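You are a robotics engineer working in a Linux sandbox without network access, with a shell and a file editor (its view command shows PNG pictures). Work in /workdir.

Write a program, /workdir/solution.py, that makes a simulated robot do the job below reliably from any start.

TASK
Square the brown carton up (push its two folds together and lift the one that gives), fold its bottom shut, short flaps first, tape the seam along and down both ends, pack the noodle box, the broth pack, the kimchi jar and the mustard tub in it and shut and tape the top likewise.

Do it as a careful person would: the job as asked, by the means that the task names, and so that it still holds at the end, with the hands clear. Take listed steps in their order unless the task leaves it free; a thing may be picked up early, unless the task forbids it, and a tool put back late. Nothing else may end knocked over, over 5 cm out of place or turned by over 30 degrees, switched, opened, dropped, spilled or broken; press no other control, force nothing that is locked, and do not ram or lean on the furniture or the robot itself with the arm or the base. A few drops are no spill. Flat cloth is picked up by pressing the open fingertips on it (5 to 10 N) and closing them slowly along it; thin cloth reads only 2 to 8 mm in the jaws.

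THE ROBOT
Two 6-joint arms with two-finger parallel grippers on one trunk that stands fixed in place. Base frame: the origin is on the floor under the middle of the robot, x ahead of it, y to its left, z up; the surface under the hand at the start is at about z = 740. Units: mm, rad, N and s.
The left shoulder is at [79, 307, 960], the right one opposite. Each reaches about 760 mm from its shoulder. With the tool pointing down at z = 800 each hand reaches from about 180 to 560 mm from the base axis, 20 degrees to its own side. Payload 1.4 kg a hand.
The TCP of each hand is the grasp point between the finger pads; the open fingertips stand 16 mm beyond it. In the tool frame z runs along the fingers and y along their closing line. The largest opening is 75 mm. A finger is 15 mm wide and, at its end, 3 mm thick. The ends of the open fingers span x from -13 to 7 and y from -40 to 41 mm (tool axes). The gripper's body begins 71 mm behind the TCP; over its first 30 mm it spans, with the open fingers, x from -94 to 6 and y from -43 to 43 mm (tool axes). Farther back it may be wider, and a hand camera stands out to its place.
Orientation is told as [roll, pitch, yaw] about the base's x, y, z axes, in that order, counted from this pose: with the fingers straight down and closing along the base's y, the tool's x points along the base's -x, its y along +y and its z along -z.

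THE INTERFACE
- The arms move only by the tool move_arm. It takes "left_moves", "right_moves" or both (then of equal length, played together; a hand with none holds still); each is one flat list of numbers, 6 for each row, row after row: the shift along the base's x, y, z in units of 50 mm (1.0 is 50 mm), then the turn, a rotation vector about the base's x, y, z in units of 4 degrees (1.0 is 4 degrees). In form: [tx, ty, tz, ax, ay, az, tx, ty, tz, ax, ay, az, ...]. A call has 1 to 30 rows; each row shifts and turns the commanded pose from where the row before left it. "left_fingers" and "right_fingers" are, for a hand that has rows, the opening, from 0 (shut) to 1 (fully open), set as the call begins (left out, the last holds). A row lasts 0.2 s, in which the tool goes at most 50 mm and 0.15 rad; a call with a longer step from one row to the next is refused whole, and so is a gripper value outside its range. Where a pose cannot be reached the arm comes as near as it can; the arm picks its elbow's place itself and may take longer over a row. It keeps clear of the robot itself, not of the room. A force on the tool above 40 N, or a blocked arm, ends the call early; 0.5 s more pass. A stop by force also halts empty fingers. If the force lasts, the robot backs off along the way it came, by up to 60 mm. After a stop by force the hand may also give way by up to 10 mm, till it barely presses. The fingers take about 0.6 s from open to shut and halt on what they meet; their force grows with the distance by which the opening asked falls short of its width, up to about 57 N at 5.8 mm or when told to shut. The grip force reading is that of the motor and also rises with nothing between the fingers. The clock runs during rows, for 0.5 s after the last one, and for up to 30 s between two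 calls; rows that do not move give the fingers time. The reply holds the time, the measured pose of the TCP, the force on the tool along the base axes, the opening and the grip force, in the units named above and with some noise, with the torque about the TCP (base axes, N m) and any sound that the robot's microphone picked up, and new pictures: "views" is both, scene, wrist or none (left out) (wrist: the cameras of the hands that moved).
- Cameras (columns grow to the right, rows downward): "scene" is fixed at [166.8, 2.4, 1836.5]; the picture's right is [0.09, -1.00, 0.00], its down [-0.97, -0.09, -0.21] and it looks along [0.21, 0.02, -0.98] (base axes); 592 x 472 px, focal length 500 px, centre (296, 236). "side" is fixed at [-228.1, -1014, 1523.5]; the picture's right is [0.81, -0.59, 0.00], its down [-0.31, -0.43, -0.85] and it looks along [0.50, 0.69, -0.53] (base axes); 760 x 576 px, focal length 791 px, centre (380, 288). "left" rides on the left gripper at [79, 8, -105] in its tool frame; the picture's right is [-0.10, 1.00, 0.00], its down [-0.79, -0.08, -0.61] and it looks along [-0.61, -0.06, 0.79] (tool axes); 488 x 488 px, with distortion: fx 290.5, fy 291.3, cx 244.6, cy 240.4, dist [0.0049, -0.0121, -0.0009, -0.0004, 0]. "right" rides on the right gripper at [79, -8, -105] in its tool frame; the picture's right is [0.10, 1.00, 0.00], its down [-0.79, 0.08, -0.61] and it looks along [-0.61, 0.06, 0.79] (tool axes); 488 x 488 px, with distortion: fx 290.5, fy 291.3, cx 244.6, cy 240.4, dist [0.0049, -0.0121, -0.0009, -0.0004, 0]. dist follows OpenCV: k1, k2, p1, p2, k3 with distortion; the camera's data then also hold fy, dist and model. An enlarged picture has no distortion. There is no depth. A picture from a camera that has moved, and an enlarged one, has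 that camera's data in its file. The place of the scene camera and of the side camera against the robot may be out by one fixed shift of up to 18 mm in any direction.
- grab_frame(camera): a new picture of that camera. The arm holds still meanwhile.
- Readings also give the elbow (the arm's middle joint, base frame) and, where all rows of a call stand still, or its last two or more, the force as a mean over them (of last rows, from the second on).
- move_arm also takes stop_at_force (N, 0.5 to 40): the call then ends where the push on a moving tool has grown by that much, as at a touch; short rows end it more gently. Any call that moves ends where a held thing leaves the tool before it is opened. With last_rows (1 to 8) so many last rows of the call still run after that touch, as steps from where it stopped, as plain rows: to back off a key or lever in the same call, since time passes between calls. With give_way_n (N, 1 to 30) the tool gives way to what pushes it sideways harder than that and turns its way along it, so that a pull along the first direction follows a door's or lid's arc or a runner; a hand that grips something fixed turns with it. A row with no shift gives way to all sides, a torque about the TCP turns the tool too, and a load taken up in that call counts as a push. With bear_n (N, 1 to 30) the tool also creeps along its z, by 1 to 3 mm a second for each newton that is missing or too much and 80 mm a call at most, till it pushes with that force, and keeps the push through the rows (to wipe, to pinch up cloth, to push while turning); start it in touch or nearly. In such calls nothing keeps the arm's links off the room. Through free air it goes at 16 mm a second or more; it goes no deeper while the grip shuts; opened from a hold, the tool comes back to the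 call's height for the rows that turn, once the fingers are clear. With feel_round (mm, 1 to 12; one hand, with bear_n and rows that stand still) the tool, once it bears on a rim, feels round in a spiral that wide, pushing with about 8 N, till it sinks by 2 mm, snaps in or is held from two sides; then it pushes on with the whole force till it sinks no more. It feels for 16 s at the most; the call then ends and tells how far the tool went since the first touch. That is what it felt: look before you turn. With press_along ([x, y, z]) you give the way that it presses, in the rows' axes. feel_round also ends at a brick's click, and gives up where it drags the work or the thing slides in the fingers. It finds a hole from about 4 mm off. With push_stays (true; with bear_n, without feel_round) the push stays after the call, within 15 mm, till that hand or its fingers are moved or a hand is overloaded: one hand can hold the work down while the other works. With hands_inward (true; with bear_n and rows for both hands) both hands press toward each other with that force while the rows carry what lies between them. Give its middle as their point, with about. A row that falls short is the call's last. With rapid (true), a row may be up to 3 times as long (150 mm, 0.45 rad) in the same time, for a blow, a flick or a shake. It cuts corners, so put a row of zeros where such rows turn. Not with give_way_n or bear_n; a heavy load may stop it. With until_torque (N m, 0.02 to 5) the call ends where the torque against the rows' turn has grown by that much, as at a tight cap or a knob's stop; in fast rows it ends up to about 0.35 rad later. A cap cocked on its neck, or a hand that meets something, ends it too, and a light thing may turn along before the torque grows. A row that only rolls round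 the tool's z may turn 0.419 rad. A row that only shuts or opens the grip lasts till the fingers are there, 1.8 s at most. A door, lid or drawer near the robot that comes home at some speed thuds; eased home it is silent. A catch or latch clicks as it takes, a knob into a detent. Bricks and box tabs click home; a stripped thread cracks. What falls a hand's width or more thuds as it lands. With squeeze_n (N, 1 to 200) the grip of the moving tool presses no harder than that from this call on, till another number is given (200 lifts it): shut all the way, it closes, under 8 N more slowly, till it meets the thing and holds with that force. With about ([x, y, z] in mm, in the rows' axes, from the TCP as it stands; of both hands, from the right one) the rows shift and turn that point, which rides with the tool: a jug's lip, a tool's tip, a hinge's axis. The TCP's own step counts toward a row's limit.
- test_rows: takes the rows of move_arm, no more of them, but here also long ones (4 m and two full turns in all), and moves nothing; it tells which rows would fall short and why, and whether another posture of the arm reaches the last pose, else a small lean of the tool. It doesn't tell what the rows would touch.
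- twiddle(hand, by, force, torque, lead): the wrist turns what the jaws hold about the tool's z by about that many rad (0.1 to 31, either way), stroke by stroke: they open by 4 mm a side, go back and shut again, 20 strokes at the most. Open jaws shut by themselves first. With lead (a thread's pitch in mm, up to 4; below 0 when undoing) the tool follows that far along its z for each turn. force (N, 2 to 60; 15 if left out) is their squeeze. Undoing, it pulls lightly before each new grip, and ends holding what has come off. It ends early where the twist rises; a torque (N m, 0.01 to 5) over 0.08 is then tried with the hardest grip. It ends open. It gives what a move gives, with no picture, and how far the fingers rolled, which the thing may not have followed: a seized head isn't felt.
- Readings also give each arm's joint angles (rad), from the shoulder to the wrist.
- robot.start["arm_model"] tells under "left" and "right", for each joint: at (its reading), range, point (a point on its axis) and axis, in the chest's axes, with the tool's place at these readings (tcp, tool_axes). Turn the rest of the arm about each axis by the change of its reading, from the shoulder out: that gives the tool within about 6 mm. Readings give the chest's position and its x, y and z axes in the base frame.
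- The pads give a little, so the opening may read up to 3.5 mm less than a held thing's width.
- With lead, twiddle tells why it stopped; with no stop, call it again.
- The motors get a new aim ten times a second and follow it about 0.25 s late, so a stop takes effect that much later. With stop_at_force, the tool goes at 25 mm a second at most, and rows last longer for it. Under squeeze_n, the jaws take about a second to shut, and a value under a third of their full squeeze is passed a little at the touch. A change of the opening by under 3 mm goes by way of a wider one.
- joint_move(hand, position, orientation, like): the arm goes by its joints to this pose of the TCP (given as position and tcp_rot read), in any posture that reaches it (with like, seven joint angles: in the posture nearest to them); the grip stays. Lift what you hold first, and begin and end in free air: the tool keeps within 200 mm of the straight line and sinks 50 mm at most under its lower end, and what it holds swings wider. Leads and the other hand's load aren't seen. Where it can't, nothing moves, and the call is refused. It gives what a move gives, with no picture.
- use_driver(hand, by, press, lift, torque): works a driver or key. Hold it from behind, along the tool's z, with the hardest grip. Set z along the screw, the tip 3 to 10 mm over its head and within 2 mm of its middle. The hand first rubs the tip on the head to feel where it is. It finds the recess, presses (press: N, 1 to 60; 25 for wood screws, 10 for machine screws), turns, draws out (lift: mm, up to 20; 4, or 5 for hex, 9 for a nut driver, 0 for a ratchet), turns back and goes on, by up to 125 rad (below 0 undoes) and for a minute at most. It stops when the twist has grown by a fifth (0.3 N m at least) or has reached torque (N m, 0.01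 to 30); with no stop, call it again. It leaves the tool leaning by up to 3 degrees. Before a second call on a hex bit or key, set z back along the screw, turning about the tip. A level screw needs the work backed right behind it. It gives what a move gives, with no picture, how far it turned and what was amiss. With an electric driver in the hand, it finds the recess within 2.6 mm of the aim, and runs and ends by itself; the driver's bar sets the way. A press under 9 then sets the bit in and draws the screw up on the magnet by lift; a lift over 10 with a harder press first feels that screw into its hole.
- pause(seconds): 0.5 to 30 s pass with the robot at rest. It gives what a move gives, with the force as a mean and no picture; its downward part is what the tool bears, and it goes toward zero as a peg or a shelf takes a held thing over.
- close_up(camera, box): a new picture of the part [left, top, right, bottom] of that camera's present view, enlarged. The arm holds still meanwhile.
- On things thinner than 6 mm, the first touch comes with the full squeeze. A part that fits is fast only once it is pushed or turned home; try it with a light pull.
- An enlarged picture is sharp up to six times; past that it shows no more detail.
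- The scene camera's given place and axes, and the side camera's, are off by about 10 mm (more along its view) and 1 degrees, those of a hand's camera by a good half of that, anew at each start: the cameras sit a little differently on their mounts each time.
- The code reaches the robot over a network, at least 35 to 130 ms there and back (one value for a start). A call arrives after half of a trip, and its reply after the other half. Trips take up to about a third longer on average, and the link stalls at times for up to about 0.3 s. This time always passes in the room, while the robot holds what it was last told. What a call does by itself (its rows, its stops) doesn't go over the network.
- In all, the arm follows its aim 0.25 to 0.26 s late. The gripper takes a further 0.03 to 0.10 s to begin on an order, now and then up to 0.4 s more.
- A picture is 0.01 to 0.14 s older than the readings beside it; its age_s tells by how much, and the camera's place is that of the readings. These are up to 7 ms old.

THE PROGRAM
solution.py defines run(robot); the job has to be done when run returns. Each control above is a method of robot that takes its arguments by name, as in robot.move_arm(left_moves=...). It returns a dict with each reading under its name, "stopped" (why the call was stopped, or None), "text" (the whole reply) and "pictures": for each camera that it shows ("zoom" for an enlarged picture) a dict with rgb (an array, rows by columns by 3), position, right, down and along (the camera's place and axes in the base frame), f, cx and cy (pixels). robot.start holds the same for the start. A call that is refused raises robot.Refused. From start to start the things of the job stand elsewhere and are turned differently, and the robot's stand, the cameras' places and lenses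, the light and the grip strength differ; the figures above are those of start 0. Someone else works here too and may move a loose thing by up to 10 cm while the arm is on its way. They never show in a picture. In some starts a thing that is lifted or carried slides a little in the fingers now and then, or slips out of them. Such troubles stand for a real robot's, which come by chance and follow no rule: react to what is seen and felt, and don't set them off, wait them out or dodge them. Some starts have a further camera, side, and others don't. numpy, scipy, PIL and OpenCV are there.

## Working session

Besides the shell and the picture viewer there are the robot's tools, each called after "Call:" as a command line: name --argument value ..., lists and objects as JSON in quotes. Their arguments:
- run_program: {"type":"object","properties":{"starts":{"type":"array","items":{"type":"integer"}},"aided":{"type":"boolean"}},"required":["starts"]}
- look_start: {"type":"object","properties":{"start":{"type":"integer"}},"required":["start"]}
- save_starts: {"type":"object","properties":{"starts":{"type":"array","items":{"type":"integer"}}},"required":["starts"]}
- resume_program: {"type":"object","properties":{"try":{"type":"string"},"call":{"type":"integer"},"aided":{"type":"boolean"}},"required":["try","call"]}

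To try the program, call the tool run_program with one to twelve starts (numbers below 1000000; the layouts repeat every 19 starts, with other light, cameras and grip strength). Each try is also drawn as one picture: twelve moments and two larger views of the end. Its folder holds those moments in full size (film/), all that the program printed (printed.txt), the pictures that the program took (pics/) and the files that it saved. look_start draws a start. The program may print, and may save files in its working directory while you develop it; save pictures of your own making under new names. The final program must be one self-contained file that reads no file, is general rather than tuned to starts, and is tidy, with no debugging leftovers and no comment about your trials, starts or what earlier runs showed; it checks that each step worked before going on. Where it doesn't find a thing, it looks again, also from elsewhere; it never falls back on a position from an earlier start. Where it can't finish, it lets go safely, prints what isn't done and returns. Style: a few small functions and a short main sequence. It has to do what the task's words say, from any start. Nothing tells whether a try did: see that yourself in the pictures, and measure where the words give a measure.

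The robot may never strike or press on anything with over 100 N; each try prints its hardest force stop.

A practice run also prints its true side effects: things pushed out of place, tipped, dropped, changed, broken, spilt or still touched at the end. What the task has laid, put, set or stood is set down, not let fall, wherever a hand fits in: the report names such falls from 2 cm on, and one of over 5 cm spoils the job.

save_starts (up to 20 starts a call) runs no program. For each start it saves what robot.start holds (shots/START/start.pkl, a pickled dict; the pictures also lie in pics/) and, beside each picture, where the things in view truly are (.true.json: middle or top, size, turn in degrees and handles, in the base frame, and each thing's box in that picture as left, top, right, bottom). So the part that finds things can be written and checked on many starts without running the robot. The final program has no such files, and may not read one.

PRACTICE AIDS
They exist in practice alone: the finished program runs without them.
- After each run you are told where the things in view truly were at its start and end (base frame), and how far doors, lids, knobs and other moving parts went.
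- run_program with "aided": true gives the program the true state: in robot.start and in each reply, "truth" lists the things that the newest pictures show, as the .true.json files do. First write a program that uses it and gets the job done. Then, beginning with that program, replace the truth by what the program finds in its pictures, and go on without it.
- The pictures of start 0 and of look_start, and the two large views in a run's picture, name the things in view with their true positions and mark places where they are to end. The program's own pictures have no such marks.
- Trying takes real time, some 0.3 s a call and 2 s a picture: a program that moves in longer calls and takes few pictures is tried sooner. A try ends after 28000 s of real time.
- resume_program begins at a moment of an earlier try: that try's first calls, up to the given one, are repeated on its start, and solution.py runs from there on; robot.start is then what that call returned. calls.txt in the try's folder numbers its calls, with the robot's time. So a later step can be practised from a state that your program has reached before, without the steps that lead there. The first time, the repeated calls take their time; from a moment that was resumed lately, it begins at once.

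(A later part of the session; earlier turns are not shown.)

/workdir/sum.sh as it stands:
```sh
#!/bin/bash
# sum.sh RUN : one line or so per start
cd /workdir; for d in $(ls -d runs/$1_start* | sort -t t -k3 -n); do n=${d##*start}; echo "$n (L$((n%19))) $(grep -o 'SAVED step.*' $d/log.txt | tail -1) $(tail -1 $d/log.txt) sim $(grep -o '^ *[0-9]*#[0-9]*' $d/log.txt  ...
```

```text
truly, at the start (base frame, mm): brown carton middle [452.0, -174.0, 742.0], turned -90.0 degrees; noodle box middle [439.0, 121.0, 757.0], turned 1.0 degrees; brown carton inside top [402.0, -175.0, 818.0], turned -90.0 degrees; broth pack middle [373.0, 21.0, 772.0], turned -75.0 degrees; kimchi jar middle [485.0, -4.0, 770.0], turned -62.0 degrees; mustard tub middle [613.0, 77.0, 760.0], turned 56.0 degrees; splash pan middle [375.0, 260.0, 749.0], turned -78.0 degrees; brown carton left bottom flap middle [362.0, -140.0, 748.0], turned to 0.0 degrees (shut 90.0, open 0.0); brown carton front bottom flap middle [358.0, -175.0, 742.0], turned to 0.0 degrees (shut 90.0, open 0.0); brown carton back bottom flap middle [359.0, -325.0, 751.0], turned to 0.0 degrees (shut 90.0, open 0.0); brown carton left wall middle [452.0, -139.0, 748.0], turned to 2.0 degrees (shut 90.0, open 0.0); brown carton right bottom flap middle [363.0, -360.0, 744.0], turned to -0.0 degrees (shut 90.0, open 0.0); brown carton back wall middle [453.0, -324.0, 751.0], turned to 178.0 degrees (shut 90.0, open 0.0); brown carton right wall middle [453.0, -360.0, 744.0], turned to 2.0 degrees (shut 90.0, open 0.0); brown carton left top flap middle [542.0, -139.0, 748.0], turned to 0.0 degrees (shut 90.0, open 0.0); brown carton front top flap middle [546.0, -174.0, 742.0], turned to 0.0 degrees (shut 90.0, open 0.0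)
truly, at the end (base frame, mm): brown carton middle [345.0, -229.0, 871.0], turned -40.0 degrees; noodle box middle [439.0, 121.0, 757.0], turned 1.0 degrees; brown carton inside top [395.0, -171.0, 921.0], turned -40.0 degrees; broth pack middle [308.0, 143.0, 772.0], turned -76.0 degrees; kimchi jar middle [501.0, 205.0, 770.0], turned -62.0 degrees; mustard tub middle [613.0, 77.0, 760.0], turned 56.0 degrees; tie ring middle [358.0, 435.0, 746.0], turned -45.0 degrees; red tape gun middle [445.0, -498.0, 769.0], turned 47.0 degrees; brown carton front bottom flap middle [370.0, -200.0, 927.0], turned to 90.4 degrees (shut 90.0, open 0.0); splash pan middle [375.0, 260.0, 749.0], turned -78.0 degrees; brown carton front top flap middle [345.0, -229.0, 778.0], turned to 0.7 degrees (shut 90.0, open 0.0); brown carton right bottom flap middle [455.0, -219.0, 919.0], turned to 95.9 degrees (shut 90.0, open 0.0); kimchi pot middle [165.0, -895.0, 763.0], turned -90.0 degrees; pickled radish pot middle [255.0, -895.0, 763.0], turned -90.0 degrees
truly, parts that move: brown carton left bottom flap turns from 90 (shut) to 0 (open) degrees: 0 at the start, 0 to 160.9 on the way, 96.9 at the end; brown carton front bottom flap turns from 90 (shut) to 0 (open) degrees: 0 at the start, -1.5 to 90.5 on the way, 90.4 at the end; brown carton back bottom flap turns from 90 (shut) to 0 (open) degrees: 0 at the start, -30 to 90.5 on the way, 90.4 at the end; brown carton left wall turns from 90 (shut) to 0 (open) degrees: 2 at the start, 2 to 135.1 on the way, 87.4 at the end; brown carton right bottom flap turns from 90 (shut) to 0 (open) degrees: -0 at the start, -0 to 159.2 on the way, 95.9 at the end; brown carton back wall turns from 90 (shut) to 0 (open) degrees: 178 at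 the start, 45 to 178 on the way, 92.6 at the end; brown carton right wall turns from 90 (shut) to 0 (open) degrees: 2 at the start, 2 to 135.1 on the way, 87.4 at the end; brown carton left top flap turns from 90 (shut) to 0 (open) degrees: 0 at the start, 0 to 0 on the way, 0 at the end
Mishap: no tape is seen on the seam
Mishap: the carton is not in any shape that it should have

start 29: the program ran to its end; ended at 850 s after 454 calls; force stops 0; side effects: none; picture: runs/070_start29/film.png
truly, at the start (base frame, mm): brown carton middle [450.0, -175.0, 742.0], turned -90.0 degrees; noodle box middle [396.0, 88.0, 757.0], turned 0.0 degrees; brown carton inside top [400.0, -175.0, 818.0], turned -90.0 degrees; broth pack middle [619.0, 63.0, 772.0], turned -35.0 degrees; kimchi jar middle [408.0, -4.0, 770.0], turned -122.0 degrees; mustard tub middle [546.0, 166.0, 760.0], turned 133.0 degrees; tie ring middle [358.0, 435.0, 746.0], turned -45.0 degrees; brown carton back bottom flap middle [356.0, -325.0, 751.0], turned to 0.0 degrees (shut 90.0, open 0.0); brown carton front bottom flap middle [356.0, -175.0, 742.0], turned to 0.0 degrees (shut 90.0, open 0.0); brown carton left bottom flap middle [360.0, -140.0, 748.0], turned to 0.0 degrees (shut 90.0, open 0.0); brown carton right bottom flap middle [360.0, -360.0, 744.0], turned to -0.0 degrees (shut 90.0, open 0.0); splash pan middle [375.0, 260.0, 749.0], turned -78.0 degrees; brown carton back wall middle [450.0, -325.0, 751.0], turned to 178.0 degrees (shut 90.0, open 0.0); brown carton left wall middle [450.0, -140.0, 748.0], turned to 2.0 degrees (shut 90.0, open 0.0); brown carton right wall middle [450.0, -360.0, 744.0], turned to 2.0 degrees (shut 90.0, open 0.0); cup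 washer foot middle [535.0, 385.0, 759.0], turned -90.0 degrees
truly, at the end (base frame, mm): brown carton middle [346.0, -230.0, 871.0], turned -35.0 degrees; noodle box middle [369.0, 115.0, 757.0], turned 0.0 degrees; brown carton inside top [390.0, -168.0, 921.0], turned -35.0 degrees; broth pack middle [619.0, 63.0, 772.0], turned -35.0 degrees; kimchi jar middle [512.0, 254.0, 770.0], turned -118.0 degrees; mustard tub middle [546.0, 166.0, 760.0], turned 133.0 degrees; tie ring middle [358.0, 435.0, 746.0], turned -45.0 degrees; brown carton front bottom flap middle [368.0, -199.0, 927.0], turned to 90.4 degrees (shut 90.0, open 0.0); red tape gun middle [461.0, -515.0, 769.0], turned 48.0 degrees; brown carton front top flap middle [346.0, -230.0, 778.0], turned to 1.2 degrees (shut 90.0, open 0.0); brown carton right bottom flap middle [454.0, -211.0, 921.0], turned to 93.6 degrees (shut 90.0, open 0.0); brown carton left bottom flap middle [332.0, -128.0, 920.0], turned to 94.2 degrees (shut 90.0, open 0.0); brown carton right wall middle [484.0, -234.0, 871.0], turned to 87.4 degrees (shut 90.0, open 0.0); splash pan middle [375.0, 260.0, 749.0], turned -78.0 degrees
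truly, parts that move: brown carton back bottom flap turns from 90 (shut) to 0 (open) degrees: 0 at the start, -29.8 to 90.5 on the way, 90.2 at the end; brown carton front bottom flap turns from 90 (shut) to 0 (open) degrees: 0 at the start, -1.5 to 90.4 on the way, 90.4 at the end; brown carton left bottom flap turns from 90 (shut) to 0 (open) degrees: 0 at the start, 0 to 152.3 on the way, 94.2 at the end; brown carton right bottom flap turns from 90 (shut) to 0 (open) degrees: -0 at the start, -0 to 155.5 on the way, 93.6 at the end; brown carton back wall turns from 90 (shut) to 0 (open) degrees: 178 at the start, 45 to 178 on the way, 92.6 at the end; brown carton left wall turns from 90 (shut) to 0 (open) degrees: 2 at the start, 2 to 135.1 on the way, 87.4 at the end; brown carton right wall turns from 90 (shut) to 0 (open) degrees: 2 at the start, 2 to 135.1 on the way, 87.4 at the end; brown carton back top flap turns from 90 (shut) to 0 (open) degrees: 0 at the start, -0.6 to 3.1 on the way, 0.2 at the end
Mishap: the tape did not stick to the last end
Mishap: the tape did not stick to the last end
Mishap: the tape did not stick to the last end
Mishap: the tape did not stick to the last end

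start 31: the program ran to its end; ended at 783 s after 365 calls; force stops 0; side effects: none; picture: runs/070_start31/film.png
truly, at the start (base frame, mm): noodle box middle [423.0, 11.0, 757.0], turned -6.0 degrees; brown carton inside top [474.0, -176.0, 818.0], turned -90.0 degrees; broth pack middle [664.0, 64.0, 772.0], turned -131.0 degrees; kimchi jar middle [407.0, 102.0, 770.0], turned -3.0 degrees; mustard tub middle [571.0, 70.0, 760.0], turned -36.0 degrees; tie ring middle [408.0, 435.0, 746.0], turned -45.0 degrees; brown carton front bottom flap middle [429.0, -177.0, 742.0], turned to 0.0 degrees (shut 90.0, open 0.0); brown carton left bottom flap middle [433.0, -141.0, 748.0], turned to 0.0 degrees (shut 90.0, open 0.0); brown carton back bottom flap middle [430.0, -327.0, 751.0], turned to 0.0 degrees (shut 90.0, open 0.0); brown carton right bottom flap middle [434.0, -362.0, 744.0], turned to -0.0 degrees (shut 90.0, open 0.0); brown carton left wall middle [523.0, -141.0, 748.0], turned to 2.0 degrees (shut 90.0, open 0.0); splash pan middle [425.0, 260.0, 749.0], turned -78.0 degrees; brown carton back wall middle [524.0, -326.0, 751.0], turned to 178.0 degrees (shut 90.0, open 0.0); brown carton right wall middle [524.0, -361.0, 744.0], turned to 2.0 degrees (shut 90.0, open 0.0); brown carton left top flap middle [613.0, -140.0, 748.0], turned to 0.0 degrees (shut 90.0, open 0.0); brown carton front top flap middle [617.0, -175.0, 742.0], turned to 0.0 degrees (shut 90.0, open 0.0)
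truly, at the end (base frame, mm): brown carton middle [497.0, -141.0, 797.0], turned -90.0 degrees; noodle box middle [404.0, 54.0, 757.0], turned -161.0 degrees; brown carton inside top [421.0, -141.0, 748.0], turned -90.0 degrees; broth pack middle [664.0, 64.0, 772.0], turned -131.0 degrees; kimchi jar middle [354.0, 150.0, 770.0], turned -3.0 degrees; mustard tub middle [498.0, 137.0, 760.0], turned -36.0 degrees; tie ring middle [408.0, 435.0, 746.0], turned -45.0 degrees; brown carton right top flap middle [421.0, -256.0, 887.0], turned to -0.0 degrees (shut 90.0, open 0.0); red tape gun middle [484.0, -517.0, 769.0], turned 43.0 degrees; brown carton right wall middle [420.0, -256.0, 797.0], turned to 87.5 degrees (shut 90.0, open 0.0); brown carton back top flap middle [344.0, -147.0, 891.0], turned to 1.0 degrees (shut 90.0, open 0.0); splash pan middle [425.0, 260.0, 749.0], turned -78.0 degrees; kimchi pot middle [215.0, -895.0, 763.0], turned -90.0 degrees
truly, parts that move: brown carton front bottom flap turns from 90 (shut) to 0 (open) degrees: 0 at the start, -1.4 to 90.7 on the way, 90.4 at the end; brown carton left bottom flap turns from 90 (shut) to 0 (open) degrees: 0 at the start, 0 to 160.4 on the way, 93.8 at the end; brown carton back bottom flap turns from 90 (shut) to 0 (open) degrees: 0 at the start, -34.3 to 90.5 on the way, 90.3 at the end; brown carton right bottom flap turns from 90 (shut) to 0 (open) degrees: -0 at the start, -0 to 157 on the way, 91.6 at the end; brown carton left wall turns from 90 (shut) to 0 (open) degrees: 2 at the start, 2 to 135.1 on the way, 87.5 at the end; brown carton back wall turns from 90 (shut) to 0 (open) degrees: 178 at the start, 45 to 178 on the way, 92.5 at the end; brown carton right wall turns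 from 90 (shut) to 0 (open) degrees: 2 at the start, 2 to 135.1 on the way, 87.5 at the end; brown carton left top flap turns from 90 (shut) to 0 (open) degrees: 0 at the start, 0 to 0 on the way, 0 at the end
Mishap: the right hand cannot grip the noodle box
Mishap: the right hand cannot grip the noodle box
Mishap: the right hand cannot grip the noodle box
Mishap: the right hand cannot grip the noodle box

start 32: the program ran to its end; ended at 694 s after 374 calls; force stops 0; side effects: none; picture: runs/070_start32/film.png
truly, at the start (base frame, mm): brown carton middle [449.0, -106.0, 742.0], turned -99.0 degrees; noodle box middle [390.0, 156.0, 757.0], turned 3.0 degrees; brown carton inside top [400.0, -99.0, 818.0], turned -99.0 degrees; broth pack middle [420.0, 87.0, 772.0], turned 168.0 degrees; kimchi jar middle [580.0, 58.0, 770.0], turned 4.0 degrees; mustard tub middle [569.0, 207.0, 760.0], turned 83.0 degrees; brown carton front bottom flap middle [356.0, -92.0, 742.0], turned to 0.0 degrees (shut 90.0, open 0.0); brown carton left bottom flap middle [365.0, -58.0, 748.0], turned to 0.0 degrees (shut 90.0, open 0.0); brown carton back bottom flap middle [333.0, -240.0, 751.0], turned to 0.0 degrees (shut 90.0, open 0.0); brown carton left wall middle [454.0, -72.0, 748.0], turned to 2.0 degrees (shut 90.0, open 0.0); brown carton right bottom flap middle [331.0, -275.0, 744.0], turned to -0.0 degrees (shut 90.0, open 0.0); brown carton back wall middle [425.0, -255.0, 751.0], turned to 178.0 degrees (shut 90.0, open 0.0); splash pan middle [375.0, 310.0, 749.0], turned -78.0 degrees; brown carton right wall middle [420.0, -289.0, 744.0], turned to 2.0 degrees (shut 90.0, open 0.0); brown carton left top flap middle [543.0, -86.0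, 748.0], turned to 0.0 degrees (shut 90.0, open 0.0); brown carton front top flap middle [541.0, -121.0, 742.0], turned to 0.0 degrees (shut 90.0, open 0.0)
truly, at the end (base frame, mm): brown carton middle [356.0, -251.0, 871.0], turned -37.0 degrees; noodle box middle [390.0, 156.0, 757.0], turned 3.0 degrees; brown carton inside top [402.0, -190.0, 921.0], turned -37.0 degrees; broth pack middle [486.0, 236.0, 772.0], turned 165.0 degrees; kimchi jar middle [524.0, 314.0, 770.0], turned -25.0 degrees; mustard tub middle [569.0, 207.0, 760.0], turned 83.0 degrees; tie ring middle [358.0, 485.0, 746.0], turned -45.0 degrees; brown carton front bottom flap middle [379.0, -221.0, 927.0], turned to 90.4 degrees (shut 90.0, open 0.0); kimchi pot middle [165.0, -845.0, 763.0], turned -90.0 degrees; splash pan middle [375.0, 310.0, 749.0], turned -78.0 degrees; brown carton front top flap middle [356.0, -250.0, 778.0], turned to 1.2 degrees (shut 90.0, open 0.0); pickled radish pot middle [255.0, -845.0, 763.0], turned -90.0 degrees; brown carton right bottom flap middle [464.0, -236.0, 920.0], turned to 94.8 degrees (shut 90.0, open 0.0); brown carton left bottom flap middle [345.0, -148.0, 920.0], turned to 95.3 degrees (shut 90.0, open 0.0); red tape gun middle [497.0, -446.0, 769.0], turned 55.0 degrees; bean sprout pot middle [345.0, -845.0, 763.0], turned -90.0 degrees
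truly, parts that move: brown carton front bottom flap turns from 90 (shut) to 0 (open) degrees: 0 at the start, -1.5 to 90.5 on the way, 90.4 at the end; brown carton left bottom flap turns from 90 (shut) to 0 (open) degrees: 0 at the start, 0 to 158.3 on the way, 95.3 at the end; brown carton back bottom flap turns from 90 (shut) to 0 (open) degrees: 0 at the start, -30.1 to 90.5 on the way, 90.4 at the end; brown carton left wall turns from 90 (shut) to 0 (open) degrees: 2 at the start, 2 to 135 on the way, 87.5 at the end; brown carton right bottom flap turns from 90 (shut) to 0 (open) degrees: -0 at the start, -0 to 155 on the way, 94.8 at the end; brown carton back wall turns from 90 (shut) to 0 (open) degrees: 178 at the start, 45 to 178 on the way, 92.5 at the end; brown carton right wall turns from 90 (shut) to 0 (open) degrees: 2 at the start, 2 to 135.1 on the way, 87.5 at the end; brown carton left top flap turns from 90 (shut) to 0 (open) degrees: 0 at the start, 0 to 0 on the way, 0 at the end
Mishap: stopped in row 3 (right hand): the held thing left the tool; the commanded pose is now the measured one
Mishap: no tape is seen on the seam
Mishap: the carton is not in any shape that it should have

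start 33: the program ran to its end; ended at 726 s after 351 calls; force stops 0; side effects: none; picture: runs/070_start33/film.png
truly, at the start (base frame, mm): brown carton middle [421.0, -81.0, 742.0], turned -80.0 degrees; noodle box middle [388.0, 186.0, 757.0], turned -2.0 degrees; brown carton inside top [373.0, -90.0, 818.0], turned -80.0 degrees; broth pack middle [364.0, 107.0, 772.0], turned -45.0 degrees; kimchi jar middle [534.0, 184.0, 770.0], turned -59.0 degrees; mustard tub middle [548.0, 276.0, 760.0], turned -20.0 degrees; brown carton left bottom flap middle [327.0, -62.0, 748.0], turned to 0.0 degrees (shut 90.0, open 0.0); brown carton front bottom flap middle [329.0, -97.0, 742.0], turned to 0.0 degrees (shut 90.0, open 0.0); tie ring middle [358.0, 535.0, 746.0], turned -45.0 degrees; brown carton left wall middle [416.0, -47.0, 748.0], turned to 2.0 degrees (shut 90.0, open 0.0); splash pan middle [375.0, 360.0, 749.0], turned -78.0 degrees; brown carton back bottom flap middle [354.0, -245.0, 751.0], turned to 0.0 degrees (shut 90.0, open 0.0); brown carton right bottom flap middle [364.0, -279.0, 744.0], turned to -0.0 degrees (shut 90.0, open 0.0); brown carton back wall middle [447.0, -229.0, 751.0], turned to 178.0 degrees (shut 90.0, open 0.0); brown carton left top flap middle [504.0, -32.0, 748.0], turned to 0.0 degrees (shut 90.0, open 0.0); brown carton front top flap middle [514.0, -66.0, 742.0], turned to 0.0 degrees (shut 90.0, open 0.0)
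truly, at the end (base frame, mm): brown carton middle [429.0, -6.0, 871.0], turned -49.0 degrees; noodle box middle [387.0, 191.0, 757.0], turned 3.0 degrees; brown carton inside top [487.0, 44.0, 921.0], turned -49.0 degrees; broth pack middle [459.0, 270.0, 772.0], turned -46.0 degrees; kimchi jar middle [534.0, 184.0, 770.0], turned -59.0 degrees; mustard tub middle [548.0, 276.0, 760.0], turned -20.0 degrees; tie ring middle [358.0, 535.0, 746.0], turned -45.0 degrees; splash pan middle [375.0, 360.0, 749.0], turned -78.0 degrees; kimchi pot middle [165.0, -795.0, 763.0], turned -90.0 degrees; pickled radish pot middle [255.0, -795.0, 763.0], turned -90.0 degrees; bean sprout pot middle [345.0, -795.0, 763.0], turned -90.0 degrees; red tape gun middle [501.0, -472.0, 769.0], turned 56.0 degrees; cup washer foot middle [535.0, 485.0, 759.0], turned -90.0 degrees; black bean pot middle [165.0, -885.0, 763.0], turned -90.0 degrees; seaweed pot middle [255.0, -885.0, 763.0], turned -90.0 degrees
truly, parts that move: brown carton left bottom flap turns from 90 (shut) to 0 (open) degrees: 0 at the start, 0 to 162.1 on the way, 98 at the end; brown carton front bottom flap turns from 90 (shut) to 0 (open) degrees: 0 at the start, -1.1 to 90.9 on the way, 53.4 at the end; brown carton left wall turns from 90 (shut) to 0 (open) degrees: 2 at the start, 2 to 135.1 on the way, 88.4 at the end; brown carton back bottom flap turns from 90 (shut) to 0 (open) degrees: 0 at the start, -35.1 to 11.3 on the way, -1.2 at the end; brown carton right bottom flap turns from 90 (shut) to 0 (open) degrees: -0 at the start, -0 to 158.9 on the way, 95.1 at the end; brown carton back wall turns from 90 (shut) to 0 (open) degrees: 178 at the start, 45 to 178 on the way, 91.6 at the end; brown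 carton left top flap turns from 90 (shut) to 0 (open) degrees: 0 at the start, 0 to 1.1 on the way, 1.1 at the end; brown carton front top flap turns from 90 (shut) to 0 (open) degrees: 0 at the start, -0.1 to 4 on the way, 0.7 at the end
Mishap: the tape did not stick to the first end
Mishap: the tape did not stick to the first end
Mishap: the tape did not stick to the first end
Mishap: the tape did not stick to the first end

start 34: the program ran to its end; ended at 1181 s after 607 calls; force stops 0; side effects: none; picture: runs/070_start34/film.png
truly, at the start (base frame, mm): brown carton middle [350.0, -75.0, 742.0], turned -90.0 degrees; noodle box middle [262.0, 141.0, 757.0], turned 130.0 degrees; brown carton inside top [300.0, -75.0, 818.0], turned -90.0 degrees; broth pack middle [524.0, 200.0, 772.0], turned -65.0 degrees; kimchi jar middle [439.0, 129.0, 770.0], turned 57.0 degrees; mustard tub middle [421.0, 262.0, 760.0], turned -29.0 degrees; brown carton left wall middle [350.0, -40.0, 748.0], turned to 2.0 degrees (shut 90.0, open 0.0); brown carton left bottom flap middle [260.0, -40.0, 748.0], turned to 0.0 degrees (shut 90.0, open 0.0); brown carton front bottom flap middle [256.0, -75.0, 742.0], turned to 0.0 degrees (shut 90.0, open 0.0); brown carton back wall middle [350.0, -225.0, 751.0], turned to 178.0 degrees (shut 90.0, open 0.0); brown carton left top flap middle [440.0, -40.0, 748.0], turned to 0.0 degrees (shut 90.0, open 0.0); brown carton front top flap middle [444.0, -75.0, 742.0], turned to 0.0 degrees (shut 90.0, open 0.0); brown carton back bottom flap middle [256.0, -225.0, 751.0], turned to 0.0 degrees (shut 90.0, open 0.0); brown carton right wall middle [350.0, -260.0, 744.0], turned to 2.0 degrees (shut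 90.0, open 0.0); brown carton back top flap middle [444.0, -225.0, 751.0], turned to 0.0 degrees (shut 90.0, open 0.0); brown carton right bottom flap middle [260.0, -260.0, 744.0], turned to -0.0 degrees (shut 90.0, open 0.0)
truly, at the end (base frame, mm): brown carton middle [478.0, -165.0, 797.0], turned -93.0 degrees; noodle box middle [423.0, -162.0, 764.0], turned -95.0 degrees; brown carton inside top [401.0, -161.0, 748.0], turned -93.0 degrees; broth pack middle [414.0, -156.0, 813.0], turned -5.0 degrees; kimchi jar middle [370.0, 143.0, 770.0], turned 56.0 degrees; mustard tub middle [421.0, 262.0, 760.0], turned -29.0 degrees; tie ring middle [258.0, 535.0, 746.0], turned -45.0 degrees; red tape gun middle [364.0, -478.0, 769.0], turned 41.0 degrees; splash pan middle [275.0, 360.0, 749.0], turned -78.0 degrees; brown carton right top flap middle [395.0, -275.0, 887.0], turned to 1.3 degrees (shut 90.0, open 0.0); pickled radish pot middle [155.0, -795.0, 763.0], turned -90.0 degrees; bean sprout pot middle [245.0, -795.0, 763.0], turned -90.0 degrees; cup washer foot middle [435.0, 485.0, 759.0], turned -90.0 degrees; kimchi pot middle [65.0, -795.0, 763.0], turned -90.0 degrees; brown carton right wall middle [395.0, -275.0, 797.0], turned to 87.8 degrees (shut 90.0, open 0.0); brown carton back top flap middle [325.0, -162.0, 891.0], turned to 1.0 degrees (shut 90.0, open 0.0)
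truly, parts that move: brown carton left wall turns from 90 (shut) to 0 (open) degrees: 2 at the start, 2 to 135.1 on the way, 87.8 at the end; brown carton left bottom flap turns from 90 (shut) to 0 (open) degrees: 0 at the start, 0 to 154.7 on the way, 89.9 at the end; brown carton front bottom flap turns from 90 (shut) to 0 (open) degrees: 0 at the start, -1.5 to 90.4 on the way, 90.2 at the end; brown carton back wall turns from 90 (shut) to 0 (open) degrees: 178 at the start, 45 to 178 on the way, 92.2 at the end; brown carton left top flap turns from 90 (shut) to 0 (open) degrees: 0 at the start, -0.1 to 0.7 on the way, 0.6 at the end; brown carton front top flap turns from 90 (shut) to 0 (open) degrees: 0 at the start, -28.9 to 10.5 on the way, -0.9 at the end; brown carton back bottom flap turns from 90 (shut) to 0 (open) degrees: 0 at the start, -35.4 to 90.5 on the way, 90.1 at the end; brown carton right wall turns from 90 (shut) to 0 (open) degrees: 2 at the start, 2 to 135.1 on the way, 87.8 at the end
Mishap: the tape did not stick to the last end
Mishap: the tape did not stick to the last end
Mishap: the fingers missed the broth pack
Mishap: the right hand cannot grip the kimchi jar
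Mishap: the right hand cannot grip the kimchi jar
Mishap: the right hand cannot grip the kimchi jar
Mishap: the right hand cannot grip the kimchi jar

start 35: the program ran to its end; ended at 606 s after 273 calls; force stops 0; side effects: none; picture: runs/070_start35/film.png
truly, at the start (base frame, mm): brown carton middle [305.0, -181.0, 742.0], turned -86.0 degrees; noodle box middle [423.0, 191.0, 757.0], turned 87.0 degrees; brown carton inside top [256.0, -184.0, 818.0], turned -86.0 degrees; broth pack middle [367.0, 9.0, 772.0], turned 45.0 degrees; kimchi jar middle [210.0, 10.0, 770.0], turned 156.0 degrees; mustard tub middle [519.0, 44.0, 760.0], turned -37.0 degrees; brown carton back wall middle [317.0, -330.0, 751.0], turned to 178.0 degrees (shut 90.0, open 0.0); tie ring middle [258.0, 435.0, 746.0], turned -45.0 degrees; brown carton back top flap middle [410.0, -323.0, 751.0], turned to 0.0 degrees (shut 90.0, open 0.0); brown carton back bottom flap middle [223.0, -337.0, 751.0], turned to 0.0 degrees (shut 90.0, open 0.0); cup washer foot middle [435.0, 385.0, 759.0], turned -90.0 degrees; brown carton left wall middle [302.0, -146.0, 748.0], turned to 2.0 degrees (shut 90.0, open 0.0); brown carton front top flap middle [399.0, -173.0, 742.0], turned to 0.0 degrees (shut 90.0, open 0.0); splash pan middle [275.0, 260.0, 749.0], turned -78.0 degrees; brown carton front bottom flap middle [212.0, -188.0, 742.0], turned to 0.0 degrees (shut 90.0, open 0.0); brown carton left top flap middle [392.0, -139.0, 748.0], turned to 0.0 degrees (shut 90.0, open 0.0)
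truly, at the end (base frame, mm): brown carton middle [513.0, -254.0, 797.0], turned -70.0 degrees; noodle box middle [463.0, 194.0, 764.0], turned 87.0 degrees; brown carton inside top [441.0, -280.0, 748.0], turned -70.0 degrees; broth pack middle [248.0, 107.0, 772.0], turned 31.0 degrees; kimchi jar middle [210.0, 10.0, 770.0], turned 156.0 degrees; mustard tub middle [332.0, 121.0, 760.0], turned -37.0 degrees; tie ring middle [258.0, 435.0, 746.0], turned -45.0 degrees; brown carton back top flap middle [371.0, -311.0, 891.0], turned to 1.1 degrees (shut 90.0, open 0.0); red tape gun middle [358.0, -505.0, 769.0], turned 38.0 degrees; brown carton right top flap middle [479.0, -388.0, 887.0], turned to -0.1 degrees (shut 90.0, open 0.0); brown carton back wall middle [370.0, -312.0, 797.0], turned to 92.6 degrees (shut 90.0, open 0.0); brown carton right wall middle [479.0, -388.0, 797.0], turned to 87.4 degrees (shut 90.0, open 0.0); splash pan middle [275.0, 260.0, 749.0], turned -78.0 degrees; cup washer foot middle [435.0, 385.0, 759.0], turned -90.0 degrees; brown carton back bottom flap middle [406.0, -299.0, 742.0], turned to 90.3 degrees (shut 90.0, open 0.0); brown carton right bottom flap middle [465.0, -353.0, 747.0], turned to 92.1 degrees (shut 90.0, open 0.0)
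truly, parts that move: brown carton back wall turns from 90 (shut) to 0 (open) degrees: 178 at the start, 45 to 178 on the way, 92.6 at the end; brown carton back top flap turns from 90 (shut) to 0 (open) degrees: 0 at the start, -0.7 to 2.9 on the way, 1.1 at the end; brown carton back bottom flap turns from 90 (shut) to 0 (open) degrees: 0 at the start, -31.1 to 90.6 on the way, 90.3 at the end; brown carton left wall turns from 90 (shut) to 0 (open) degrees: 2 at the start, 2 to 135 on the way, 87.4 at the end; brown carton front top flap turns from 90 (shut) to 0 (open) degrees: 0 at the start, -30.8 to 11.7 on the way, 1.2 at the end; brown carton front bottom flap turns from 90 (shut) to 0 (open) degrees: 0 at the start, -1.5 to 90.5 on the way, 90.3 at the end; brown carton left top flap turns from 90 (shut) to 0 (open) degrees: 0 at the start, -4.1 to 0 on the way, -1.1 at the end; brown carton left bottom flap turns from 90 (shut) to 0 (open) degrees: 0 at the start, 0 to 158.2 on the way, 92.3 at the end
Mishap: the fingers missed the noodle box
Mishap: the noodle box is not where it was
Mishap: the noodle box is not where it was
Mishap: the noodle box is not where it was

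start 38: the program ran to its end; ended at 837 s after 438 calls; force stops 0; side effects: none; picture: runs/070_start38/film.png
truly, at the start (base frame, mm): noodle box middle [392.0, 62.0, 757.0], turned -1.0 degrees; brown carton inside top [400.0, -180.0, 818.0], turned -107.0 degrees; broth pack middle [307.0, -72.0, 772.0], turned 24.0 degrees; kimchi jar middle [460.0, -22.0, 770.0], turned -100.0 degrees; mustard tub middle [569.0, -18.0, 760.0], turned 170.0 degrees; brown carton back bottom flap middle [314.0, -310.0, 751.0], turned to 0.0 degrees (shut 90.0, open 0.0); brown carton front bottom flap middle [358.0, -167.0, 742.0], turned to 0.0 degrees (shut 90.0, open 0.0); brown carton left bottom flap middle [372.0, -135.0, 748.0], turned to 0.0 degrees (shut 90.0, open 0.0); brown carton right bottom flap middle [307.0, -345.0, 744.0], turned to -0.0 degrees (shut 90.0, open 0.0); brown carton back wall middle [403.0, -338.0, 751.0], turned to 178.0 degrees (shut 90.0, open 0.0); brown carton left wall middle [458.0, -162.0, 748.0], turned to 2.0 degrees (shut 90.0, open 0.0); brown carton right wall middle [393.0, -372.0, 744.0], turned to 2.0 degrees (shut 90.0, open 0.0); splash pan middle [375.0, 210.0, 749.0], turned -78.0 degrees; brown carton back top flap middle [493.0, -366.0, 751.0], turned to 0.0 degrees (shut 90.0, open 0.0); brown carton front top flap middle [537.0, -223.0, 742.0], turned to 0.0 degrees (shut 90.0, open 0.0); brown carton left top flap middle [544.0, -188.0, 748.0], turned to 0.0 degrees (shut 90.0, open 0.0)
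truly, at the end (base frame, mm): brown carton middle [351.0, -231.0, 871.0], turned -39.0 degrees; noodle box middle [498.0, 158.0, 757.0], turned 42.0 degrees; brown carton inside top [400.0, -172.0, 921.0], turned -39.0 degrees; broth pack middle [295.0, 99.0, 772.0], turned 69.0 degrees; kimchi jar middle [378.0, 85.0, 770.0], turned -100.0 degrees; mustard tub middle [521.0, 91.0, 760.0], turned 169.0 degrees; tie ring middle [358.0, 385.0, 746.0], turned -45.0 degrees; brown carton front bottom flap middle [375.0, -201.0, 927.0], turned to 90.5 degrees (shut 90.0, open 0.0); brown carton front top flap middle [351.0, -232.0, 778.0], turned to -1.1 degrees (shut 90.0, open 0.0); brown carton right bottom flap middle [460.0, -219.0, 918.0], turned to 98.0 degrees (shut 90.0, open 0.0); brown carton left bottom flap middle [344.0, -128.0, 920.0], turned to 95.0 degrees (shut 90.0, open 0.0); brown carton right wall middle [489.0, -244.0, 871.0], turned to 87.7 degrees (shut 90.0, open 0.0)
truly, parts that move: brown carton back bottom flap turns from 90 (shut) to 0 (open) degrees: 0 at the start, -31.3 to 90.6 on the way, 90.5 at the end; brown carton front bottom flap turns from 90 (shut) to 0 (open) degrees: 0 at the start, -1.4 to 90.5 on the way, 90.5 at the end; brown carton left bottom flap turns from 90 (shut) to 0 (open) degrees: 0 at the start, 0 to 157.7 on the way, 95 at the end; brown carton right bottom flap turns from 90 (shut) to 0 (open) degrees: -0 at the start, -0 to 158.3 on the way, 98 at the end; brown carton back wall turns from 90 (shut) to 0 (open) degrees: 178 at the start, 45 to 178 on the way, 92.3 at the end; brown carton left wall turns from 90 (shut) to 0 (open) degrees: 2 at the start, 2 to 135.1 on the way, 87.7 at the end; brown carton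 right wall turns from 90 (shut) to 0 (open) degrees: 2 at the start, 2 to 135.1 on the way, 87.7 at the end; brown carton back top flap turns from 90 (shut) to 0 (open) degrees: 0 at the start, -1.9 to 4 on the way, 1.4 at the end
Mishap: no tape is seen on the seam
Mishap: no tape is seen on the seam
Mishap: the tape did not stick to the last end
Mishap: stopped in row 3 (right hand): the held thing left the tool; the commanded pose is now the measured one

start 39: the program ran to its end; ended at 784 s after 429 calls; force stops 0; side effects: tape gun is still touched; picture: runs/070_start39/film.png
truly, at the start (base frame, mm): brown carton middle [354.0, -78.0, 742.0], turned -73.0 degrees; noodle box middle [334.0, 205.0, 757.0], turned 17.0 degrees; brown carton inside top [307.0, -93.0, 818.0], turned -73.0 degrees; broth pack middle [284.0, 83.0, 772.0], turned -2.0 degrees; kimchi jar middle [368.0, 98.0, 770.0], turned 83.0 degrees; mustard tub middle [506.0, 127.0, 760.0], turned 123.0 degrees; brown carton left bottom flap middle [258.0, -72.0, 748.0], turned to 0.0 degrees (shut 90.0, open 0.0); brown carton front bottom flap middle [265.0, -107.0, 742.0], turned to 0.0 degrees (shut 90.0, open 0.0); brown carton left wall middle [344.0, -45.0, 748.0], turned to 2.0 degrees (shut 90.0, open 0.0); brown carton back bottom flap middle [310.0, -250.0, 751.0], turned to 0.0 degrees (shut 90.0, open 0.0); brown carton back wall middle [399.0, -221.0, 751.0], turned to 178.0 degrees (shut 90.0, open 0.0); brown carton left top flap middle [430.0, -18.0, 748.0], turned to 0.0 degrees (shut 90.0, open 0.0); splash pan middle [325.0, 360.0, 749.0], turned -78.0 degrees; brown carton front top flap middle [444.0, -50.0, 742.0], turned to 0.0 degrees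 (shut 90.0, open 0.0); brown carton right bottom flap middle [324.0, -282.0, 744.0], turned to -0.0 degrees (shut 90.0, open 0.0); brown carton right wall middle [410.0, -255.0, 744.0], turned to 2.0 degrees (shut 90.0, open 0.0)
truly, at the end (base frame, mm): brown carton middle [508.0, -276.0, 878.0], turned 3.0 degrees; noodle box middle [334.0, 205.0, 757.0], turned 17.0 degrees; brown carton inside top [507.0, -199.0, 928.0], turned 3.0 degrees; broth pack middle [451.0, 376.0, 772.0], turned -1.0 degrees; kimchi jar middle [452.0, 278.0, 770.0], turned 84.0 degrees; mustard tub middle [450.0, 182.0, 760.0], turned 123.0 degrees; red tape gun middle [358.0, -106.0, 914.0], turned -138.0 degrees; brown carton back bottom flap middle [512.0, -160.0, 933.0], turned to 90.2 degrees (shut 90.0, open 0.0); brown carton left bottom flap middle [437.0, -204.0, 930.0], turned to 96.4 degrees (shut 90.0, open 0.0); brown carton back wall middle [507.0, -122.0, 878.0], turned to 92.4 degrees (shut 90.0, open 0.0); brown carton left wall middle [396.0, -204.0, 885.0], turned to 87.6 degrees (shut 90.0, open 0.0); brown carton front bottom flap middle [510.0, -237.0, 933.0], turned to 90.3 degrees (shut 90.0, open 0.0); brown carton right bottom flap middle [584.0, -194.0, 920.0], turned to 97.3 degrees (shut 90.0, open 0.0); brown carton back top flap middle [501.0, -123.0, 784.0], turned to 1.0 degrees (shut 90.0, open 0.0); brown carton left top flap middle [390.0, -204.0, 795.0], turned to 0.0 degrees (shut 90.0, open 0.0); brown carton right wall middle [619.0, -194.0, 871.0], turned to 87.6 degrees (shut 90.0, open 0.0)
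truly, parts that move: brown carton left bottom flap turns from 90 (shut) to 0 (open) degrees: 0 at the start, 0 to 160.1 on the way, 96.4 at the end; brown carton front bottom flap turns from 90 (shut) to 0 (open) degrees: 0 at the start, -1.5 to 90.7 on the way, 90.3 at the end; brown carton left wall turns from 90 (shut) to 0 (open) degrees: 2 at the start, 2 to 135.1 on the way, 87.6 at the end; brown carton back bottom flap turns from 90 (shut) to 0 (open) degrees: 0 at the start, -32.9 to 90.7 on the way, 90.2 at the end; brown carton back wall turns from 90 (shut) to 0 (open) degrees: 178 at the start, 45 to 178 on the way, 92.4 at the end; brown carton left top flap turns from 90 (shut) to 0 (open) degrees: 0 at the start, 0 to 0 on the way, 0 at the end; brown carton front top flap turns from 90 (shut) to 0 (open) degrees: 0 at the start, -5.1 to 4.5 on the way, -3.7 at the end; brown carton right bottom flap turns from 90 (shut) to 0 (open) degrees: -0 at the start, -0.1 to 161.2 on the way, 97.3 at the end
Mishap: the tape did not stick to the last end
Mishap: the tape did not stick to the last end
Mishap: a pose was out of reach
```

```bash
cd /workdir; W=130 ./sum.sh 070; for s in 21 25 26 28 29 31 32 33 34 35 38 39; do echo "$s: $(grep -E 'listen|tape 1' runs/070_start$s/log.txt | sed -E 's/.*listen (.).* -> ([0-9]+).*/\1\2/; s/.*tape 1.*/|/' | tr '\n' ' ')"; done
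```

```text
21 (L2) SAVED step 5 real time 945 sim 696#421
     450#209 put_down  FAILED Failed stopped in row 7 (right hand): the held thing left the tool; the commanded pose is now the me
     507#235 seize ([50  0 27],R) FAILED Failed the fingers missed the tape gun
     579#274 bear r [ 284 -227  909] R [2 2 0] [172  35  66] 6 FAILED Failed a pose was out of reach
25 (L6) SAVED step 7 real time 773 sim 572#267
     548#256 let_go r 60 792.73 FAILED Failed the right hand met nothing under it
     572#267 find_carton  FAILED Failed the carton is not in any shape that it should have
26 (L7) SAVED step 15 real time 1414 sim 1075#505
28 (L9) SAVED step 5 real time 643 sim 450#218
     424#203 tape 187.00 6 FAILED Failed no tape is seen on the seam
     448#215 find_carton  FAILED Failed the carton is not in any shape that it should have
29 (L10) SAVED step 5 real time 1323 sim 849#453
     395#188 tape 187.00 6 FAILED Failed the tape did not stick to the last end
31 (L12) SAVED step 7 real time 1055 sim 782#364
     504#230 plan_move noodle box FAILED Failed there is no room for the noodle box
     599#272 pack noodle box FAILED Failed the right hand cannot grip the noodle box
32 (L13) SAVED step 5 real time 1008 sim 694#373
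     408#195 put_down  FAILED Failed stopped in row 3 (right hand): the held thing left the tool; the commanded pose is now the me
     564#287 tape 187.00 6 FAILED Failed no tape is seen on the seam
     691#370 find_carton (,,,) FAILED Failed the carton is not in any shape that it should have
33 (L14) SAVED step 5 real time 1059 sim 725#350
     351#154 tape 187.00 6 FAILED Failed the tape did not stick to the first end
34 (L15) SAVED step 9 real time 1738 sim 1181#606
     412#197 tape 187.00 6 FAILED Failed the tape did not stick to the last end
     889#448 pick_up l broth pack (1.00,[ 0  0 43],R) 875 FAILED Failed the fingers missed the broth pack
     1022#514 pack kimchi jar FAILED Failed the right hand cannot grip the kimchi jar
35 (L16) SAVED step 7 real time 820 sim 605#272
     533#242 pick_up l noodle box (0.00,[ 0  0 15],R) 875 FAILED Failed the fingers missed the noodle box
     554#250 pick_up l noodle box (0.00,[ 0  0 15],R) 875 FAILED Failed the noodle box is not where it was
38 (L0) SAVED step 5 real time 1182 sim 836#437
     490#228 tape 187.00 6 FAILED Failed no tape is seen on the seam
     743#386 tape 187.00 6 FAILED Failed the tape did not stick to the last end
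     815#426 bear r [ 499 -255  878] R [-2  2  0] [182  39  71] 6 FAILED Failed stopped in row 3 (right hand): the held thing left
39 (L1) SAVED step 5 real time 1149 sim 784#428
     464#214 tape 187.00 6 FAILED Failed the tape did not stick to the last end
     736#374 tape 187.00 6 FAILED Failed a pose was out of reach
     784#428 put_down  FAILED Refused row 1 steps farther than a row can; nothing moved
21: r0 r2 r2 r9 r2 s1 | | | 
25: r0 r3 r2 r9 r3 s1 | 
26: r0 r2 r2 r9 r3 s1 | r0 r3 r2 r7 r3 s1 | 
28: r0 r2 r2 r9 r2 s1 | | 
29: r0 r2 r2 r6 r0 | r0 r3 r2 r6 r0 | r0 r3 r2 r6 r0 | r0 r3 r2 r6 r0 | 
31: r0 r3 r2 r9 r3 s1 | 
32: r0 r3 r2 r9 r3 s1 | r0 r3 r2 r10 r3 s1 | r0 r3 r2 r10 r3 s1 | 
33: r0 r0 | r0 r0 | r0 r0 | r0 r0 | 
34: r0 r3 r2 r7 r0 | r0 r3 r2 r7 r0 | r0 r3 r2 r7 r2 s1 | 
35: r0 r3 r2 r7 r3 s1 | 
38: r0 r3 r2 r6 r3 s1 | r0 r3 r2 r9 r3 s1 | r0 r3 r2 r9 r0 | r0 | 
39: r0 r3 r2 r7 r0 | r0 r2 r2 r8 r0 | r0 r3 r2 r7 r0 | 
```

```bash
cd /workdir; cat > mt.sh <<'E'
#!/bin/bash
# mt.sh start t0 t1 : moves between two sim times, compact
cd /workdir; d=$(ls -d runs/*_start$1 | tail -1); [ -n "$RUN" ] && d=runs/${RUN}_start$1
awk -F'#' -v a=$2 -v b=$3 '$1>=a && $1<=b' $d/moves.txt | sed -E 's/w22//; s/ +/ /g; s/\[ /[/g; s/; the commanded.*one//; s/r tip\[[^]]*\] (F.*ROLLER)/\1/' | if [ -z "$ANG" ]; then sed -E 's/ [lrfb][WBT]=[0-9-]*//g'; else cat; fi | cut -c1-${W:-130}
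E
chmod +x mt.sh; grep -E "line_up|gauge" runs/070_start29/log.txt | head -4 | cut -c1-140; ./mt.sh 29 335 392
```

```text
335#145 gauge [-0 -0 -1] [ 0  0 14] -> None F(394,-172,927|153) roller[8 3 3] at[-62  44  14]
335#145 line_up  -> None F(394,-172,927|153) roller[8 3 3] at[-62  44  14]
346#155 gauge [1 0 0] [-124   -0   -0] -> None F(394,-172,927|153) roller[ 8 -1  3] at[-124   -0  -10]
374#175 gauge [-0 -0 -1] [ 0  0 14] -> None F(394,-172,927|153) roller[ 7 -3  3] at[94 -2 14]
335#145 gauge F[1 -0 1] ROLLER[-62 44 22] 
337#146 go F[4 -1 -3] ROLLER[-157 -2 -49] BOX[396 -174 871 149]
339#147 bear F[4 -2 -3] ROLLER[-123 -2 -51] heard: rip 
340#148 bear F[4 -1 -3] ROLLER[-122 -2 -49] 
341#149 roll F[3 -2 -5] ROLLER[-115 -1 -50] 
342#150 roll F[7 -4 -4] ROLLER[-114 -1 -48] 
342#151 roll F[6 -4 -6] ROLLER[-113 -0 -39] 
343#152 roll F[7 -4 -5] ROLLER[-113 0 -28] heard: rip 
344#153 roll F[4 -3 -6] ROLLER[-113 -0 -16] 
345#154 roll F[7 -4 -5] ROLLER[-113 0 -9] 
346#155 gauge F[3 -2 -3] ROLLER[-119 -0 -10] 
348#156 go F[1 -0 -3] ROLLER[-97 -3 16] 
349#157 roll F[-1 -1 5] ROLLER[-95 1 13] heard: rip 
350#158 roll F[-1 -1 4] ROLLER[-97 -0 13] 
351#159 roll F[1 -1 4] ROLLER[-95 -1 13] 
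352#160 roll F[1 -1 3] ROLLER[-78 1 14] heard: rip 
356#161 change_hold l tip[434 -92 968] F[2 -3 1] w41 BOX[396 -180 871 151]
357#162 roll F[2 -1 4] ROLLER[-59 0 14] heard: rip BOX[396 -179 871 151]
358#163 roll F[0 0 3] ROLLER[-45 -0 14] 
359#164 roll F[0 -1 3] ROLLER[-30 -0 14] heard: rip 
360#165 roll F[1 -1 3] ROLLER[-14 0 14] heard: rip 
361#166 roll F[1 -1 4] ROLLER[1 0 14] BOX[396 -178 871 151]
362#167 roll F[0 -1 0] ROLLER[13 -1 15] heard: rip 
364#168 roll F[2 1 3] ROLLER[30 -0 15] heard: rip 
365#169 roll F[2 1 4] ROLLER[43 -1 14] 
366#170 roll F[1 0 2] ROLLER[58 -1 13] heard: rip 
370#171 lay_strip l tip[423 -167 923] F[-0 0 23] w41 
371#172 roll F[-1 -0 5] ROLLER[60 6 9] 
372#173 roll F[-0 -1 2] ROLLER[83 1 8] 
373#174 roll F[1 -0 2] ROLLER[96 0 8] 
374#175 gauge F[-1 -0 1] ROLLER[94 -2 11] BOX[396 -178 871 151]
377#176 go F[1 1 -3] ROLLER[143 -1 -18] 
378#177 bear F[-2 2 -3] ROLLER[130 -3 -15] 
379#178 roll F[-3 2 -5] ROLLER[129 -0 -13] 
379#179 roll F[-6 2 -4] ROLLER[127 1 -11] 
380#180 roll F[-6 3 -2] ROLLER[127 -1 -21] 
381#181 roll F[-6 4 -2] ROLLER[127 -1 -31] 
382#182 roll F[-6 4 -3] ROLLER[127 -0 -39] BOX[396 -178 871 151]
382#183 roll F[-7 4 -2] ROLLER[127 -1 -49] 
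384#184 go F[0 1 -4] ROLLER[149 -2 -50] heard: snap BOX[396 -178 871 151]
385#185 go F[1 -1 -6] ROLLER[149 -4 69] 
387#186 tape l tip[422 -168 1002] F[-1 1 -1] w41 BOX[393 -170 871 151]
```

```bash
cd /workdir; grep -E "line_up|gauge|bear|find_carton" runs/070_start33/log.txt | sed -n 7,20p | cut -c1-140; ./mt.sh 33 312 345
```

```text
240#94 find_carton  -> F(391,-179,740|148) h236 misfit 1.6 rW=87 lW=87 lB=98 rB=96 fB=51
263#102 find_carton  -> F(393,-166,740|141) h236 misfit 1.5 rW=87 lB=98 rB=96 fB=51
320#132 bear r [ 280 -226  909] R [2 2 0] [172  35  66] 6 -> [ 284 -220  910] 
324#136 bear r [ 373 -302  909] R [2 2 0] [172  35  66] 6 -> [ 375 -295  908] 
328#139 bear r [ 414 -250  953] R [ 0  0 -6] [172  35  66] 6 -> [ 404 -249  948] 
329#140 gauge [-0 -0 -1] [ 0  0 14] -> None F(387,-173,927|141) roller[7 2 3] at[-61  45  14]
329#140 line_up  -> None F(387,-173,927|141) roller[7 2 3] at[-61  45  14]
333#142 bear r [ 494 -261  878] R [-2  2  0] [179  37  69] 6 -> [ 483 -255  876] 
340#149 gauge [1 0 0] [-124   -0   -0] -> None F(387,-173,927|141) roller[7 3 3] at[-123    0   -8]
376#167 find_carton  -> F(474,34,740|127) h190 misfit 5.0 
400#175 find_carton  -> F(405,-155,740|140) h190 misfit 2.7 rB=95 fB=53
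437#192 bear r [ 290 -212  909] R [2 2 0] [172  35  66] 6 -> [ 297 -201  908] 
441#196 bear r [ 382 -290  909] R [2 2 0] [172  35  66] 6 -> [ 386 -278  907] 
446#199 bear r [ 428 -235  953] R [ 0  0 -6] [172  35  66] 6 -> [ 418 -231  946] 
314#128 hold_both_flaps l tip[372 -157 950] F[-3 6 22] w74 BOX[395 -173 871 141]
317#129 hold_both_flaps l tip[362 -163 936] F[-4 4 35] w41 BOX[398 -170 871 141]
318#130 go F[0 -1 -3] ROLLER[54 130 -21] BOX[398 -170 871 141]
320#131 bear F[-1 -2 -2] ROLLER[50 112 -14] 
320#132 bear F[-2 -4 -3] ROLLER[50 110 -17] 
321#133 go F[-0 1 -3] ROLLER[51 126 -19] 
322#134 go F[-2 1 -5] ROLLER[-67 131 -20] 
324#135 bear F[-1 0 -4] ROLLER[-66 112 -17] 
324#136 bear F[-3 -3 -3] ROLLER[-67 111 -19] 
325#137 go F[-1 0 -5] ROLLER[-65 126 -23] 
327#138 go F[1 0 -4] ROLLER[-68 42 38] 
328#139 bear F[-0 0 3] ROLLER[-61 47 21] BOX[398 -170 871 141]
329#140 gauge F[2 -0 -2] ROLLER[-61 45 22] 
332#141 go F[2 -2 -2] ROLLER[-160 1 -49] 
333#142 bear F[3 -2 -4] ROLLER[-126 2 -51] 
334#143 roll F[6 -5 -3] ROLLER[-120 -1 -50] 
335#144 roll F[7 -5 -2] ROLLER[-120 -1 -48] 
336#145 roll F[5 -6 -6] ROLLER[-120 -0 -39] 
337#146 roll F[5 -5 -5] ROLLER[-119 0 -29] 
338#147 roll F[5 -5 -6] ROLLER[-119 0 -18] 
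338#148 roll F[4 -4 -6] ROLLER[-119 0 -9] 
340#149 gauge F[1 -1 -5] ROLLER[-124 0 -8] 
341#150 go F[-2 1 -6] ROLLER[-146 0 -8] 
342#151 go F[-2 1 -6] ROLLER[-146 -1 68] 
344#152 tape l tip[360 -166 1004] F[0 -1 -1] w41 BOX[396 -165 871 141]
```

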